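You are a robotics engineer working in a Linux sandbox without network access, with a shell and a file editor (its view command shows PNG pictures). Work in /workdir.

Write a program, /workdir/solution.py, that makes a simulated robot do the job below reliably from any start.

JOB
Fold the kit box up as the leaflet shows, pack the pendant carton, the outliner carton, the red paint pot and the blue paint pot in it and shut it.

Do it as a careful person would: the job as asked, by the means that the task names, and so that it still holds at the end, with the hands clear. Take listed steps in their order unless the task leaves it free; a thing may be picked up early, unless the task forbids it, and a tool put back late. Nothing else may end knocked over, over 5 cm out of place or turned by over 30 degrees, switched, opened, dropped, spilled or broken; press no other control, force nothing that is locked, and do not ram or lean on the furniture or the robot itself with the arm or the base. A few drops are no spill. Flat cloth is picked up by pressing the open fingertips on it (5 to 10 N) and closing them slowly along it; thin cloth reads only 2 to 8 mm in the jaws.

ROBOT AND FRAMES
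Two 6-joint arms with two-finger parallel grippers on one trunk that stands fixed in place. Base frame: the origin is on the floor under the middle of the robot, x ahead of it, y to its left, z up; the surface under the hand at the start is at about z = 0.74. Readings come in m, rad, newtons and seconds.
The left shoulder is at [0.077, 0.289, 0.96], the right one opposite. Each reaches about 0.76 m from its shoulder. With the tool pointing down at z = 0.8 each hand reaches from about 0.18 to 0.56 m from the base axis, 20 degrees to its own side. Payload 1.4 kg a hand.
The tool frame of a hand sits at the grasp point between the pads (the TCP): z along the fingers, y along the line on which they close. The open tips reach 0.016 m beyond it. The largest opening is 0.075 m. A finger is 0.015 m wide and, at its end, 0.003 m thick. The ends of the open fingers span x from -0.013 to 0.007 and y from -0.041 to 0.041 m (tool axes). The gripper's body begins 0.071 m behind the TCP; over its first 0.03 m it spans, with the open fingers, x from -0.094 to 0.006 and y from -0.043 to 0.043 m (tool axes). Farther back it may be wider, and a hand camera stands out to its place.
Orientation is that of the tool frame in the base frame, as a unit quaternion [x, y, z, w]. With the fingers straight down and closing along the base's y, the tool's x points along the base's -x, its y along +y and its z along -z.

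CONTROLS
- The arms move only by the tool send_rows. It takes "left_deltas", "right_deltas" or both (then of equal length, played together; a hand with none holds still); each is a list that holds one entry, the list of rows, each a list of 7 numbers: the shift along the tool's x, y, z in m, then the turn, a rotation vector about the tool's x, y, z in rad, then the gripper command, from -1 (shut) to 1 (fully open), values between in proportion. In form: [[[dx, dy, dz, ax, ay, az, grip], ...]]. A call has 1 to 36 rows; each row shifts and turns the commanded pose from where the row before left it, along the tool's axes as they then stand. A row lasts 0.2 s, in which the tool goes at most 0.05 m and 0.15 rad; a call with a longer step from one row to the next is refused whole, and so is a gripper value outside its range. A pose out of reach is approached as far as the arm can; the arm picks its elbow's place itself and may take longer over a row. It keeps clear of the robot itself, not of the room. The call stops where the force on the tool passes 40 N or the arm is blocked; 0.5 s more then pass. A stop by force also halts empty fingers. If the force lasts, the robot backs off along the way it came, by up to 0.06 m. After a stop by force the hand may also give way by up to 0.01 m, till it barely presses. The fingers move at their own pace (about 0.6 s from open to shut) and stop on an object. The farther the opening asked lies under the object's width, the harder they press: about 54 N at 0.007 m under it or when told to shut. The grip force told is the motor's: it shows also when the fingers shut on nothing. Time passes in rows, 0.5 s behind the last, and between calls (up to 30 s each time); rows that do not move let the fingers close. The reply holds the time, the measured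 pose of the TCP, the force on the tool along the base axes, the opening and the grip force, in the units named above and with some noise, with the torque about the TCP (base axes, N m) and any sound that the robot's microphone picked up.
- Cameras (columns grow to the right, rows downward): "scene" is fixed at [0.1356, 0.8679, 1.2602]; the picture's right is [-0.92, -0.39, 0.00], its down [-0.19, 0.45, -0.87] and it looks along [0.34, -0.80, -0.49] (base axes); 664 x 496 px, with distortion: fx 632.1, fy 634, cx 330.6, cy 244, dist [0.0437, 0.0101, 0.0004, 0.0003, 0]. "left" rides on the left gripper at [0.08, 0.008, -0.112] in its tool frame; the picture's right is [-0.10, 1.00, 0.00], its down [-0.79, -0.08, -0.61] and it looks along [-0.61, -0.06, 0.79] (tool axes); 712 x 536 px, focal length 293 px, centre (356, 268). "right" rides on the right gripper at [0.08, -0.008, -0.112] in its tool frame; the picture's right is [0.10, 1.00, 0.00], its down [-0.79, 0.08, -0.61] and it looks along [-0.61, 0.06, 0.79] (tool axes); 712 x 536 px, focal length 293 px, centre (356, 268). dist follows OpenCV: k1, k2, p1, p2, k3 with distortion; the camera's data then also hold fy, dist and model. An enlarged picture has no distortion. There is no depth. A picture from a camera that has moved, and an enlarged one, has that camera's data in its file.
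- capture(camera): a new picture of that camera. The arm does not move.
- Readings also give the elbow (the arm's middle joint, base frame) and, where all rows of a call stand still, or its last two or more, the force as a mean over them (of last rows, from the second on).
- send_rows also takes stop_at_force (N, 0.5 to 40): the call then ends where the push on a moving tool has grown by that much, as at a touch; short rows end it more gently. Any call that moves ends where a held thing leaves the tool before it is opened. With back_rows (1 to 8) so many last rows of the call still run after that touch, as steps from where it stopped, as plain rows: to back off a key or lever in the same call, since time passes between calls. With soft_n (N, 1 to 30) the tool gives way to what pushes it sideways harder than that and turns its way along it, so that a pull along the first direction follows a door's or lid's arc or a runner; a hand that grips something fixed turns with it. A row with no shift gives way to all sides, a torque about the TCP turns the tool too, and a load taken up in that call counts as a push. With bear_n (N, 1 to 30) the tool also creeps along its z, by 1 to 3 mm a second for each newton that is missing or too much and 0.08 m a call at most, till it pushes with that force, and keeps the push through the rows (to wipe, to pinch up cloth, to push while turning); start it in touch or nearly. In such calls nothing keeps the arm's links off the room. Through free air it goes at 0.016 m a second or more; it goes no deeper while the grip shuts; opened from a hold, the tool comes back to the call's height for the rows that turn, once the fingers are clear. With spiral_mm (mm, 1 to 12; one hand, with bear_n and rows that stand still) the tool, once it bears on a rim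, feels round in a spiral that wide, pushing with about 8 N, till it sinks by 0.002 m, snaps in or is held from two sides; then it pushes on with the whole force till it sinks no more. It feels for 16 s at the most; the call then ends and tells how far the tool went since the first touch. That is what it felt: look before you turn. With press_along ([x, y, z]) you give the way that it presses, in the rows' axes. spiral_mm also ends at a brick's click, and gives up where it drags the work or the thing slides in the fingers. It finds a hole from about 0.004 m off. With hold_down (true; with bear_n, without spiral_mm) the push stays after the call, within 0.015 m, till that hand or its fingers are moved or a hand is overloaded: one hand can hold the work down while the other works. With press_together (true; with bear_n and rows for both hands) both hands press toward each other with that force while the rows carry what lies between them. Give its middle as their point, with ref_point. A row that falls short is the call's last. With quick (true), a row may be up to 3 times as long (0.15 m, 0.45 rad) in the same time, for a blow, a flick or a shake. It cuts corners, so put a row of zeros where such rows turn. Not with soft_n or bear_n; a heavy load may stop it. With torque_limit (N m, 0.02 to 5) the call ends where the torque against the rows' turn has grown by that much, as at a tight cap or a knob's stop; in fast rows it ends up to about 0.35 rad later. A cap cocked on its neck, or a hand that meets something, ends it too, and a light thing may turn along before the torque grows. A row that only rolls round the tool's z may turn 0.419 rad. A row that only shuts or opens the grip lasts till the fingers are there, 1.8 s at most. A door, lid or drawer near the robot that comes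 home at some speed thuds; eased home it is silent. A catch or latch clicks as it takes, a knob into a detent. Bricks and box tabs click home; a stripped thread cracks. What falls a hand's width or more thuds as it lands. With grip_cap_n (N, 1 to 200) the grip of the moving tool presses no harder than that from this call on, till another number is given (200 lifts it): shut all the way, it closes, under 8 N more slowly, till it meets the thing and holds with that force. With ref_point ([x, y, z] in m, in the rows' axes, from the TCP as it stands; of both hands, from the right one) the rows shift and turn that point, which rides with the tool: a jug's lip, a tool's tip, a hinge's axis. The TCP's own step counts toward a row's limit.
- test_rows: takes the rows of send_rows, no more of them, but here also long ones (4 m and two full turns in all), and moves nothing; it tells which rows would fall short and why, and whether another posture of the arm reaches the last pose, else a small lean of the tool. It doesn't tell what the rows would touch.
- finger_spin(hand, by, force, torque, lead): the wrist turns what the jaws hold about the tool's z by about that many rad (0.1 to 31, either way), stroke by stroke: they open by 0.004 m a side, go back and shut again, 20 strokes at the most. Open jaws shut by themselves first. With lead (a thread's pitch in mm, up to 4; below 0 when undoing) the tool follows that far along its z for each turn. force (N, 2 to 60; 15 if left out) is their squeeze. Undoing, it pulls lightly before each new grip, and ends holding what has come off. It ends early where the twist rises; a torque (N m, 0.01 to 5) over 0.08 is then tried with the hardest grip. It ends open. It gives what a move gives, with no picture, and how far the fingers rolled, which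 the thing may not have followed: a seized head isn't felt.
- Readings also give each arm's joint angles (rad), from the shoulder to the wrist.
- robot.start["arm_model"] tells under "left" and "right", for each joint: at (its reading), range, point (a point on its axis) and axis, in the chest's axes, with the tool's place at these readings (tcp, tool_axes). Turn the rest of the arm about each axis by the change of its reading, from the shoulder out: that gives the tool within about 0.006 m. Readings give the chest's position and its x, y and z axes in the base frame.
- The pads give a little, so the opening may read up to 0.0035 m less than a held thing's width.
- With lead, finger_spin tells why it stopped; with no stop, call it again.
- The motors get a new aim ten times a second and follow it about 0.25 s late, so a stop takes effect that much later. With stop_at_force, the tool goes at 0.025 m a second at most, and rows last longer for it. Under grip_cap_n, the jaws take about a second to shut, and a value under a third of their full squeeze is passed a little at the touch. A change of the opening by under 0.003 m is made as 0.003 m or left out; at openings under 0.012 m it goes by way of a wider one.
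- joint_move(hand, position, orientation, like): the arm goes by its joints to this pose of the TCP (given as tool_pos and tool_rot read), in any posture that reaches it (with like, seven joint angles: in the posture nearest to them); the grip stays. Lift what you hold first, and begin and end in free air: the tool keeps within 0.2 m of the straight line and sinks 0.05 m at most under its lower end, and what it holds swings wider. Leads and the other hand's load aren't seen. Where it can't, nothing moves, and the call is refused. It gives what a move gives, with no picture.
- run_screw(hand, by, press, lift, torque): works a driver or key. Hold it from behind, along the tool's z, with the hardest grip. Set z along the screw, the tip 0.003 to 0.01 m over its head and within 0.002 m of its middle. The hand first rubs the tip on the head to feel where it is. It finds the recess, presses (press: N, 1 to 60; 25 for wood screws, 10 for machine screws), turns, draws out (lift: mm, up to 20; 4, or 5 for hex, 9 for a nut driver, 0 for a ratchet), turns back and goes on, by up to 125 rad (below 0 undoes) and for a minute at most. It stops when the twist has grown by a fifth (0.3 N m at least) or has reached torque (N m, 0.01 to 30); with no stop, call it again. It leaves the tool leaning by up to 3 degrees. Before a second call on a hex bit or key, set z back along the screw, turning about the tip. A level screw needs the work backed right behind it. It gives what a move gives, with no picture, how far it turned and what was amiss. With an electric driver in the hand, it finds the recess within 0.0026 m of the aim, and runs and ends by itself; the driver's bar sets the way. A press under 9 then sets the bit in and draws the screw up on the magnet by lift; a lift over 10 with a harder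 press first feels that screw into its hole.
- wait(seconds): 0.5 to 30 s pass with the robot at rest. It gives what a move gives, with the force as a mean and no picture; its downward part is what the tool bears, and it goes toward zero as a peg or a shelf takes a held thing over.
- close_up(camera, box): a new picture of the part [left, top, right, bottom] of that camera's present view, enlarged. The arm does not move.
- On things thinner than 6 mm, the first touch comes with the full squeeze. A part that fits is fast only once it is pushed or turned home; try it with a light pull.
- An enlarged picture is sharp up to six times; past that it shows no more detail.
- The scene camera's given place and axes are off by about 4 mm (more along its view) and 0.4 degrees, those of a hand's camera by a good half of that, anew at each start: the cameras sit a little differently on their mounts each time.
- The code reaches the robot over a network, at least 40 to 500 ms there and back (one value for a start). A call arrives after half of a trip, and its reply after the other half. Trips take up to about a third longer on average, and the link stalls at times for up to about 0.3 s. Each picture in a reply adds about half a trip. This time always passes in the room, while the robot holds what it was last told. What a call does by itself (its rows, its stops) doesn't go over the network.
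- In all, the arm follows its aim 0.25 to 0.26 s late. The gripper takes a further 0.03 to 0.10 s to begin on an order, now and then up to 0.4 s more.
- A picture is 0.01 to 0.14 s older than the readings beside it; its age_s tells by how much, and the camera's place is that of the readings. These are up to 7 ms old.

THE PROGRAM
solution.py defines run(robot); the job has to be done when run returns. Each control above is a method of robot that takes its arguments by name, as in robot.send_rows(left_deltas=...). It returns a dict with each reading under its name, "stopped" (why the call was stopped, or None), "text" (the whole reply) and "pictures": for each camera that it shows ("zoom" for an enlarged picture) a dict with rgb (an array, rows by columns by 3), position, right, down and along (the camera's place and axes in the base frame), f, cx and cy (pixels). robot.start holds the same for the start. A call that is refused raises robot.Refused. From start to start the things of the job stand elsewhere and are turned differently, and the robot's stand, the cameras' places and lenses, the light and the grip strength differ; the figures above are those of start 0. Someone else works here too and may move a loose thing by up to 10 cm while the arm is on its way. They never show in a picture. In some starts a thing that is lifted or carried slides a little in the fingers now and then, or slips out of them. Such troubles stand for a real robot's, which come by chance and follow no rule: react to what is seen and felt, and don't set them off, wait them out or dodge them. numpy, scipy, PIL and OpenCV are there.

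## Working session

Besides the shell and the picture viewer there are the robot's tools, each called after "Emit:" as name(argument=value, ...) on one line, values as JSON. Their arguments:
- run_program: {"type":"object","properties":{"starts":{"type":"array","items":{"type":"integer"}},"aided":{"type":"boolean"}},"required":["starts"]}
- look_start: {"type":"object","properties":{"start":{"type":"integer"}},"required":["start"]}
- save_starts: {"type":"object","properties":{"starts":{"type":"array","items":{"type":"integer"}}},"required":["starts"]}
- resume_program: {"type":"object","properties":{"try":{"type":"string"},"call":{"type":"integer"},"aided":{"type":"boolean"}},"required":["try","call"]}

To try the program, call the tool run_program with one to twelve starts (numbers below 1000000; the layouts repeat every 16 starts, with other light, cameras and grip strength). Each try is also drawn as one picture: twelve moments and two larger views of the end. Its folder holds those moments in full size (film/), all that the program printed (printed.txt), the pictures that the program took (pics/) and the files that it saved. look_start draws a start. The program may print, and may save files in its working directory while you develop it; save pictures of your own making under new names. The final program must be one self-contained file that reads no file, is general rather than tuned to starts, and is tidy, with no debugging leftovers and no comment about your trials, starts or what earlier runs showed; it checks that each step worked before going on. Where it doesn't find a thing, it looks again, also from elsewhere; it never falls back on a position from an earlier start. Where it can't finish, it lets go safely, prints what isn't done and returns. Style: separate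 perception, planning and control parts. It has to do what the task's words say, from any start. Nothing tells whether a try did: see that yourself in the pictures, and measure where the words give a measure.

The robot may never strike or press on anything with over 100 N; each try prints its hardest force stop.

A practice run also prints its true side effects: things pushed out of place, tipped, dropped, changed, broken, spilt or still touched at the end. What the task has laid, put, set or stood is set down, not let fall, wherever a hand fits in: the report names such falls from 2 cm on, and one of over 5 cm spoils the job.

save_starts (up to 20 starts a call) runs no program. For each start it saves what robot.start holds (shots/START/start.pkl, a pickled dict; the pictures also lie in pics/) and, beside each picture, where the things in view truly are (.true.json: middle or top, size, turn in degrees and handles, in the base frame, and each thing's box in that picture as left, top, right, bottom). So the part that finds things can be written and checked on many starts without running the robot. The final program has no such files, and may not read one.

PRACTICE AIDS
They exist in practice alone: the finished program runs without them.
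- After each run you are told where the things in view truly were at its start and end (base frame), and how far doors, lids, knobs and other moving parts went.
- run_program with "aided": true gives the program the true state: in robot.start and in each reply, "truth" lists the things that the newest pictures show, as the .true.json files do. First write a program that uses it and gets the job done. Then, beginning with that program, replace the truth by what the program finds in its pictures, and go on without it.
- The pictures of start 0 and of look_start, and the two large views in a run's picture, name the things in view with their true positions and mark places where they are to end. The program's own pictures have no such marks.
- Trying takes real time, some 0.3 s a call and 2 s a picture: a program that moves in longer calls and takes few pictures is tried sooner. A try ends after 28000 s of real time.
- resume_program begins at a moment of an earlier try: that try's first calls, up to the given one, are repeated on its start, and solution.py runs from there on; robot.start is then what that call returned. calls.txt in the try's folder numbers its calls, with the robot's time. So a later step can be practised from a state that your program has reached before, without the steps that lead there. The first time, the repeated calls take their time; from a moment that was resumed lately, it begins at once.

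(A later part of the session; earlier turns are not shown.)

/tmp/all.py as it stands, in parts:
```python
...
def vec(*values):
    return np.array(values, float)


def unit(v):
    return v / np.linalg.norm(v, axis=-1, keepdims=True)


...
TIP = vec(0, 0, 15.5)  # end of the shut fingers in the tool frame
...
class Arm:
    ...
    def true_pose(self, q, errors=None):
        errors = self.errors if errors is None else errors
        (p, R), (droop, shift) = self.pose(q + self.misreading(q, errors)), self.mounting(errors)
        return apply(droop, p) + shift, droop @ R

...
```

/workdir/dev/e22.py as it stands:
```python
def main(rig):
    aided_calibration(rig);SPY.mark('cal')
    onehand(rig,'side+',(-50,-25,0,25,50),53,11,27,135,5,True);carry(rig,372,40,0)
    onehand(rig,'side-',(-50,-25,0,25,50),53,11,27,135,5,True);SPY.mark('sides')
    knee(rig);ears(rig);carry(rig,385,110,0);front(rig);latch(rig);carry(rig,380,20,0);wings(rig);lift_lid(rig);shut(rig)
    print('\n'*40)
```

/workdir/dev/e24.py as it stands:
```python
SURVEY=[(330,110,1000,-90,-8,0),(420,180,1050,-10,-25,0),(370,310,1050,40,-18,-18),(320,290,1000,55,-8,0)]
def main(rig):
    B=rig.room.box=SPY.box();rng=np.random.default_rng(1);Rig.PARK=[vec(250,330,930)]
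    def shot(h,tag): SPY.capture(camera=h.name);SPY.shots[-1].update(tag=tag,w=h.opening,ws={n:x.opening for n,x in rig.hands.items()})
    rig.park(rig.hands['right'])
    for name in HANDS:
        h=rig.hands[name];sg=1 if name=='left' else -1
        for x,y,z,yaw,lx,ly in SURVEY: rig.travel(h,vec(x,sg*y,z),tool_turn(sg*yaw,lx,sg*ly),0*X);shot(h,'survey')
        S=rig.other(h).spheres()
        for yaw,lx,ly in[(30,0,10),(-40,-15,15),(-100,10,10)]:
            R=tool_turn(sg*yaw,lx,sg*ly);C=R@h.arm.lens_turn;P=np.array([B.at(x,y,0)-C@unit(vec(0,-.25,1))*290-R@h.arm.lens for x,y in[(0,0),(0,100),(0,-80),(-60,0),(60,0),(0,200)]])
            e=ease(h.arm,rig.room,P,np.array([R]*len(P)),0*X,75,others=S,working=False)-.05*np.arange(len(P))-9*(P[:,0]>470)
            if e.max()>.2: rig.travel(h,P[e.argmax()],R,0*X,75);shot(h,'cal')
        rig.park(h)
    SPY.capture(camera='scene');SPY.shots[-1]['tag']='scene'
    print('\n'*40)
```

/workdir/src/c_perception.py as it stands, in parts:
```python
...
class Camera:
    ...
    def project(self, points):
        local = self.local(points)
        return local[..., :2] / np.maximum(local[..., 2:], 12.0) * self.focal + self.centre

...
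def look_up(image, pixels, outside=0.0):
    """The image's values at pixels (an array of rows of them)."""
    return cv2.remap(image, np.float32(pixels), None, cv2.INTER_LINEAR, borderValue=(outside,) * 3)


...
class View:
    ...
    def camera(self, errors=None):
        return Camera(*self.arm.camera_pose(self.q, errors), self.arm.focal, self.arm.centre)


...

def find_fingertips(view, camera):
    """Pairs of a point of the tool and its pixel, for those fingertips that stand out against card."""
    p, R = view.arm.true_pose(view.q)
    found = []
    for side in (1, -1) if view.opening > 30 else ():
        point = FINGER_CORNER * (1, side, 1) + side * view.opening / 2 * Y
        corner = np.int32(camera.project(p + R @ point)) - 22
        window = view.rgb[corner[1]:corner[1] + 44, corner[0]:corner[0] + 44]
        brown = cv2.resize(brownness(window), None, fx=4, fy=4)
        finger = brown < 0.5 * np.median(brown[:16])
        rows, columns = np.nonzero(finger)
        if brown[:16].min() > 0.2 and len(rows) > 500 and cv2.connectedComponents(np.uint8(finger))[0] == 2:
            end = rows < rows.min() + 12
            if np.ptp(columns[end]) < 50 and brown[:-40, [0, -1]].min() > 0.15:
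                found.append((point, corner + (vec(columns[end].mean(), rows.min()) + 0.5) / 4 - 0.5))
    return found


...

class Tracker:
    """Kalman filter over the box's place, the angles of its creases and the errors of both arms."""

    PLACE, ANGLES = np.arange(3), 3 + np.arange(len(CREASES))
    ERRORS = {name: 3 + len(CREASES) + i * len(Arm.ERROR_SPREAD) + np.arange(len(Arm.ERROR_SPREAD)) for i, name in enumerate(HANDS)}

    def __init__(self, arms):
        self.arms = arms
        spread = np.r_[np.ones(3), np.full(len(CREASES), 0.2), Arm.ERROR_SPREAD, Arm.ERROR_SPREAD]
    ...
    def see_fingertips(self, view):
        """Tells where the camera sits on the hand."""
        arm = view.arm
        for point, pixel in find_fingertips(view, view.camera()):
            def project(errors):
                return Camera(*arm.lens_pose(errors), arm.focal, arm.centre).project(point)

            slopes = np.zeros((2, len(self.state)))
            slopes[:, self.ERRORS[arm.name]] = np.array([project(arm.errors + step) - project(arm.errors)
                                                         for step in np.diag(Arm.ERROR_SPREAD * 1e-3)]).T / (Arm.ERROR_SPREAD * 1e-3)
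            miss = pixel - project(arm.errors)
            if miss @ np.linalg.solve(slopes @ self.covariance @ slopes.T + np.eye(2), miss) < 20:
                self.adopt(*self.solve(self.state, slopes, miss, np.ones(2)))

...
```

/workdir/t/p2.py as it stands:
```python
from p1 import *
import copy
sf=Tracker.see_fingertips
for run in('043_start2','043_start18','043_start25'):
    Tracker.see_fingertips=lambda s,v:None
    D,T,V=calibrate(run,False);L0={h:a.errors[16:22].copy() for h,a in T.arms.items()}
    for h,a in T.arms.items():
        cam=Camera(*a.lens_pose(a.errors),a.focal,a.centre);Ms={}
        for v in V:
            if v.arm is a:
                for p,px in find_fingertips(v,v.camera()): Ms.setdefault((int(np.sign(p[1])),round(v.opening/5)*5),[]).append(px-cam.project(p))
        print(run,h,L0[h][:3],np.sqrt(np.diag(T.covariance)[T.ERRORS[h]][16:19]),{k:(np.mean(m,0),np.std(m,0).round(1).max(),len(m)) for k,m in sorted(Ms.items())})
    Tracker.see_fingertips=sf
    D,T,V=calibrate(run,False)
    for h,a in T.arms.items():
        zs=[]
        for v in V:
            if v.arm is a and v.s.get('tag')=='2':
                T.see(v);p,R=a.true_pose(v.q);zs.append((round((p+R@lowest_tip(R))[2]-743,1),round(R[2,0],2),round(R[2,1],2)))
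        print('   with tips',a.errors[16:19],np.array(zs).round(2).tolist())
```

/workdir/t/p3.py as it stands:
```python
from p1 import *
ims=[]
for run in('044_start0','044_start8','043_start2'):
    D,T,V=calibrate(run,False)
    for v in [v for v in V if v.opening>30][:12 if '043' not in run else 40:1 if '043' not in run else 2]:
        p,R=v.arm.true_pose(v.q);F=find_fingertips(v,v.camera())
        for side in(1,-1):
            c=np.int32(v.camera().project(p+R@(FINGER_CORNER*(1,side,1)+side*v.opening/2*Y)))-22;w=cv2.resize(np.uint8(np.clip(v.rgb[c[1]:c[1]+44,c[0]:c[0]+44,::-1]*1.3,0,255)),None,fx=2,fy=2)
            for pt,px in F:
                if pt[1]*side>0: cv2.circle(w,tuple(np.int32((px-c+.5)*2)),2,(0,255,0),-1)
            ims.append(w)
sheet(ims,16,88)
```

View /tmp/m.png

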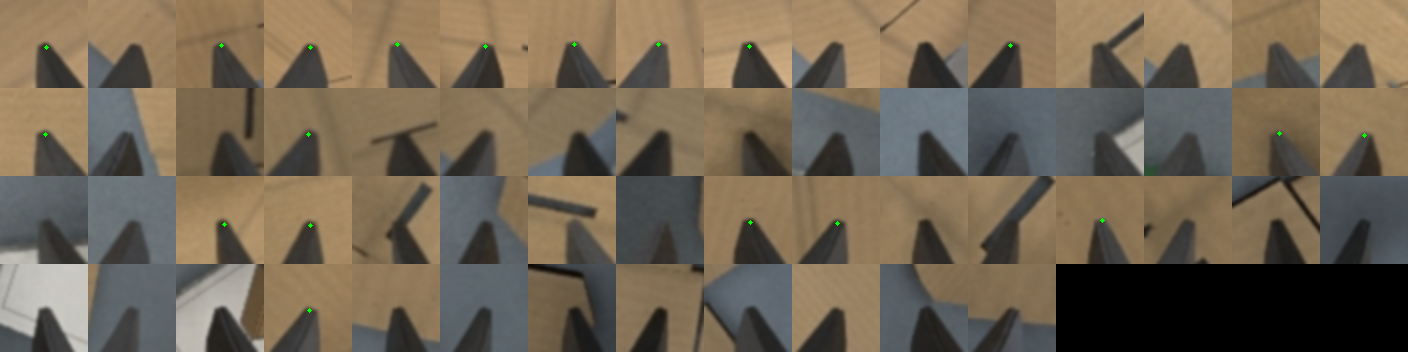

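```bash
cd /workdir && python3 - <<'E'
s=open('src/c_perception.py').read()
a=s.index('def find_fingertips');b=s.index('class Tracker')
s=s[:a]+'''def find_fingertips(view):
    """Pairs of a point of the tool and its pixel, for those open fingertips that stand out clearly."""
    camera, (p, R) = view.camera(), view.arm.true_pose(view.q)
    light, found = np.log(view.rgb.mean(-1) + 8), []
    shifts = np.stack(np.meshgrid(*[np.arange(-14, 14.1, 0.25)] * 2), -1)
    for side in (1, -1) if view.opening > 30 else ():
        def pixel(thickness, height):
            return camera.project(p + R @ (TIP + vec(6, side * (view.opening / 2 + thickness), -height)))

        def contrast(marks, outward):
            return np.mean([np.minimum(look_up(light, mark + shifts + outward) - look_up(light, mark + shifts - outward), 0.9)
                            for mark in marks], 0)

        across = unit(pixel(1, 0) - pixel(0, 0))
        heights = (3, 5, 7, 9, 11)
        edges = np.array([contrast([pixel(0, height) for height in heights], -across),
                          contrast([pixel(3 + 0.3 * height, height) for height in heights], across),
                          contrast([pixel(thickness, 0) for thickness in (1, 1.5, 2)], vec(0, -1))])
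        best = np.argmax(np.maximum(edges, 0).prod(0))
        if edges.reshape(3, -1)[:, best].min() > 0.2:
            found.append((TIP + vec(6, side * (view.opening / 2 + 1.5), 0), pixel(1.5, 0) + shifts.reshape(-1, 2)[best]))
    return found


'''+s[b:]
s=s.replace("find_fingertips(view, view.camera())","find_fingertips(view)")
open('src/c_perception.py','w').write(s)
E
cd t; sed -i 's/find_fingertips(v,v.camera())/find_fingertips(v)/' p1.py p2.py p3.py; sed -i 's/FINGER_CORNER/vec(6,1.5,15.5)/' p3.py; python3 p3.py;python3 p2.py | sed 's/array//g;s/np.float64//g'
```

```text
043_start2 left [ 2.2 -2.1 -4.5] [0.3 0.7 0.6] {(-1, 40): (([0.2, 3. ]), (0.4), 5), (-1, 75): (([-0.1,  3. ]), (1.1), 2), (1, 40): (([-2.2,  2.9]), (0.4), 5), (1, 75): (([-2.7,  2.8]), (0.3), 4)}
043_start2 right [ 2.8 -0.2 -0.8] [0.3 0.6 0.7] {(-1, 40): (([0.2, 4. ]), (0.6), 10), (-1, 75): (([-0.2,  4. ]), (0.5), 3), (1, 40): (([-1.5,  4. ]), (0.1), 10), (1, 75): (([-1. ,  4.1]), (0.7), 5)}
   with tips [ 3.2 -1.1 -3.8] [[-0.5, -0.18, -0.01], [0.4, -0.16, -0.04], [-0.7, 0.0, -0.0], [0.1, -0.24, -0.03]]
   with tips [ 4.1 -0.   0.5] [[-1.1, -0.17, 0.0], [-0.7, -0.16, 0.03], [-1.8, -0.0, -0.01], [-0.5, -0.24, 0.02]]
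043_start18 left [-1.7  1.1  0.8] [0.3 0.6 0.6] {(-1, 40): (([0.9, 2.2]), (0.7), 5), (-1, 75): (([0.1, 2.5]), (1.0), 3), (1, 40): (([-1.3,  2.9]), (0.1), 4), (1, 75): (([-1.9,  3. ]), (0.1), 2)}
043_start18 right [ 0.3 -0.5  3.2] [0.3 0.6 0.7] {(-1, 40): (([0.6, 2.9]), (0.3), 13), (-1, 75): (([-0.5,  2.8]), (0.0), 1), (1, 40): (([-1.1,  2.8]), (0.3), 11), (1, 75): (([-0.8,  2.2]), (0.1), 3)}
   with tips [-0.9  1.4  1.5] [[-0.3, -0.18, -0.01], [-0.1, -0.17, -0.04], [-0.9, -0.0, 0.0], [-0.2, -0.24, -0.03]]
   with tips [ 1.4 -0.5  3.8] [[-1.6, -0.17, 0.0], [-1.2, -0.17, 0.03], [-2.2, 0.0, -0.01], [1.2, -0.24, 0.04]]
043_start25 left [-0.  -2.   1.1] [0.3 0.6 0.6] {(-1, 40): (([0.2, 2.7]), (0.6), 5), (-1, 75): (([-0.6,  2.6]), (1.2), 3), (1, 40): (([-1.8,  3.1]), (0.2), 7), (1, 75): (([-2.2,  3.4]), (0.2), 4)}
043_start25 right [-0.7 -0.4 -0.8] [0.3 0.6 0.7] {(-1, 40): (([1.1, 2.9]), (0.2), 8), (-1, 75): (([3.3, 2.7]), (0.0), 1), (1, 40): (([-0.7,  3.5]), (0.2), 11), (1, 75): (([-0.5,  3.5]), (0.0), 1)}
   with tips [ 0.9 -1.2  1.8] [[-0.9, -0.17, -0.01], [-0.2, -0.16, -0.03], [-1.4, 0.0, 0.01], [-0.0, -0.41, -0.09], [-0.6, -0.24, -0.03]]
   with tips [ 0.6 -0.9 -0.3] [[-1.4, -0.18, -0.0], [-1.2, -0.17, 0.02], [-2.4, -0.01, -0.0], [-0.0, -0.42, 0.09], [-1.8, -0.24, 0.02]]
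```

View /tmp/m.png

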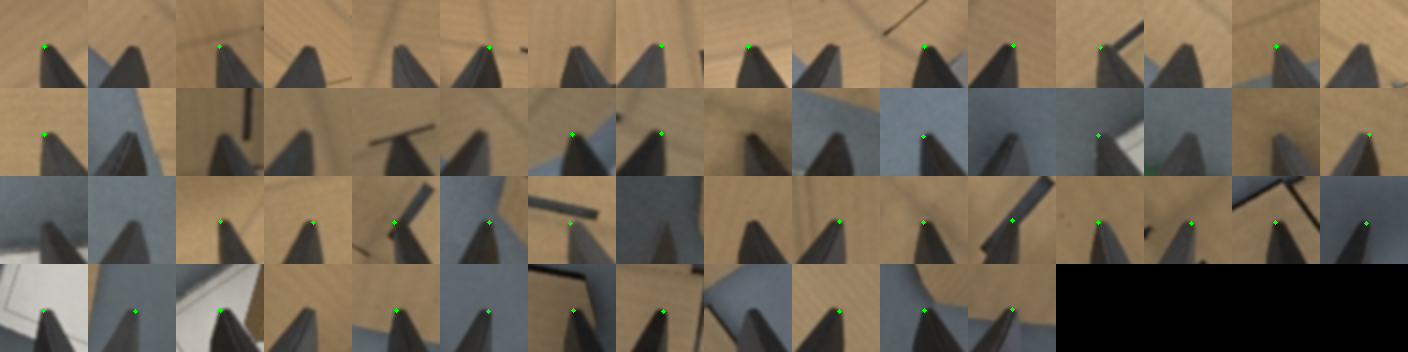

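```bash
cd /workdir && python3 - <<'E'
s=open('src/c_perception.py').read()
s=s.replace('''        def pixel(thickness, height):
            return camera.project(p + R @ (TIP + vec(6, side * (view.opening / 2 + thickness), -height)))
''','''        def pixel(thickness, height, x=6.0):
            return camera.project(p + R @ (TIP + vec(x, side * (view.opening / 2 + thickness), -height)))
''')
s=s.replace('''contrast([pixel(0, height) for height in heights], -across)''','''contrast([pixel(0, 0, x) for x in (3, 1, -1, -3, -5)], -across)''').replace("pixel(3 + 0.3 * height, height)","pixel(3 + 0.12 * height, height)").replace("edges.reshape(3, -1)[:, best].min() > 0.2","edges.reshape(3, -1)[:, best].min() > 0.15")
open('src/c_perception.py','w').write(s)
E
cd t; python3 p3.py;python3 p2.py | sed 's/array//g;s/np.float64//g'
```

```text
043_start2 left [ 2.2 -2.1 -4.5] [0.3 0.7 0.6] {(-1, 40): (([-1.5,  2.4]), (0.3), 7), (-1, 75): (([-1.5,  2.3]), (0.1), 7), (1, 40): (([-0.5,  2.4]), (0.1), 6), (1, 75): (([-0.4,  2.3]), (0.2), 7)}
043_start2 right [ 2.8 -0.2 -0.8] [0.3 0.6 0.7] {(-1, 40): (([-1.3,  2.9]), (1.5), 13), (-1, 75): (([-2.4,  4.3]), (2.1), 7), (1, 40): (([0.6, 3.7]), (0.3), 13), (1, 75): (([1. , 3.5]), (0.2), 7)}
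   with tips [ 2.5 -1.5 -2.8] [[0.4, -0.18, -0.01], [1.2, -0.16, -0.04], [0.2, 0.0, -0.0], [0.8, -0.24, -0.03]]
   with tips [ 3.  -0.1  2.2] [[0.3, -0.17, -0.0], [0.6, -0.16, 0.03], [-0.2, -0.0, -0.01], [0.7, -0.24, 0.02]]
043_start18 left [-1.7  1.1  0.8] [0.3 0.6 0.6] {(-1, 40): (([-0.2,  0.4]), (4.6), 7), (-1, 75): (([-1.2,  2.2]), (0.2), 7), (1, 40): (([0.1, 2.4]), (0.4), 6), (1, 75): (([-0.1,  1.9]), (0.7), 8)}
043_start18 right [ 0.3 -0.5  3.2] [0.3 0.6 0.7] {(-1, 40): (([-1.2,  2.3]), (0.3), 15), (-1, 75): (([-1.5, -0.1]), (5.1), 5), (1, 40): (([1.1, 2.2]), (0.1), 14), (1, 75): (([1.9, 2.2]), (0.2), 5)}
   with tips [-1.5  1.5  2.3] [[0.5, -0.18, -0.01], [0.6, -0.17, -0.04], [0.0, 0.0, 0.0], [0.5, -0.24, -0.03]]
   with tips [ 0.2 -0.3  5.8] [[0.2, -0.17, 0.0], [0.4, -0.17, 0.02], [-0.4, 0.0, -0.01], [2.6, -0.24, 0.03]]
043_start25 left [-0.  -2.   1.1] [0.3 0.6 0.6] {(-1, 40): (([-1.8,  2. ]), (0.2), 7), (-1, 75): (([-2.3,  1.9]), (0.2), 8), (1, 40): (([-0.1,  2.4]), (0.1), 7), (1, 75): (([0. , 2.5]), (0.2), 8)}
043_start25 right [-0.7 -0.4 -0.8] [0.3 0.6 0.7] {(-1, 40): (([-0.5,  2.6]), (0.3), 12), (-1, 75): (([-0.8,  2. ]), (0.1), 5), (1, 40): (([1.6, 3.2]), (0.4), 13), (1, 75): (([2.2, 3.6]), (0.2), 4)}
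   with tips [-0.1 -1.7  3.1] [[0.3, -0.17, -0.01], [0.8, -0.16, -0.03], [-0.1, 0.0, 0.01], [0.7, -0.4, -0.09], [0.4, -0.24, -0.03]]
   with tips [-0.9 -1.1  2. ] [[0.8, -0.18, -0.0], [0.6, -0.17, 0.02], [-0.3, -0.01, -0.0], [1.3, -0.42, 0.09], [0.5, -0.24, 0.02]]
```

View /tmp/m.png

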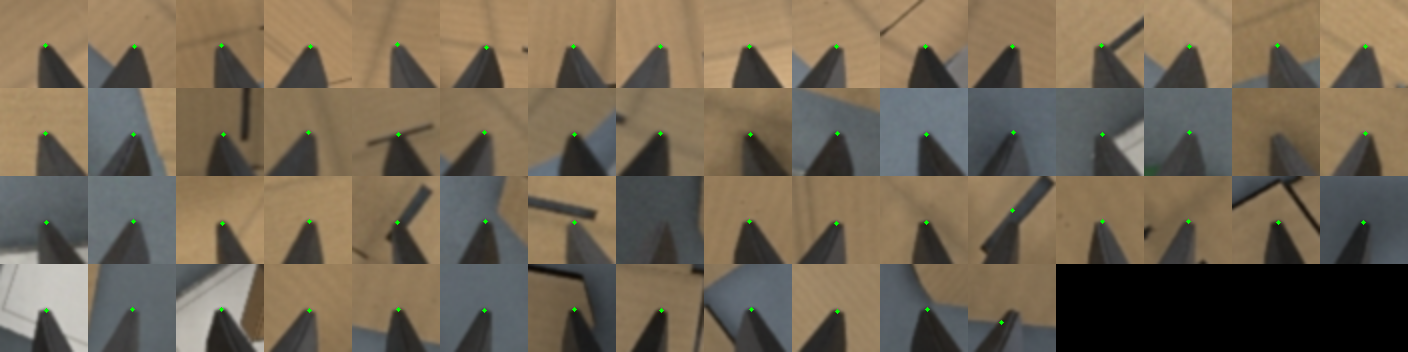

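```bash
cd /workdir && wc -l src/*.py dev/aid.py dev/e21.py dev/e22.py dev/e24.py sim.py && cat mk.sh
```

```text
    82 src/a_geometry.py
   284 src/b_models.py
   416 src/c_perception.py
   534 src/d_planning.py
   396 src/e_control.py
    94 dev/aid.py
    55 dev/e21.py
     6 dev/e22.py
    16 dev/e24.py
   122 sim.py
  2005 total
#!/bin/bash
# mk.sh eN [run mark] : build a dev solution.py; with run+mark, embed that state for resume_program
cat src/[a-f]_*.py > solution.py
python3 - $2 $3 >> solution.py <<'P'
import sys,pickle,base64,glob
print('OLD={};exec(%r,OLD)'%(open('/workdir/dev/kin.py').read()+open('/workdir/dev/model.py').read()))
if len(sys.argv)>1:
    d=glob.glob(f'/workdir/runs/{sys.argv[1]}*')[0];D=pickle.load(open(d+'/data.pkl','rb'));S={**D['marks'][sys.argv[2]],'start':D['start']}
    print("STATE=__import__('pickle').loads(__import__('base64').b64decode(%r))"%base64.b64encode(pickle.dumps(S)))
    print('resume',d.split('/')[-1],'call',S['n'],file=sys.stderr)
P
cat dev/aid.py >> solution.py; for e in ${1//,/ }; do cat dev/$e.py >> solution.py; done
```

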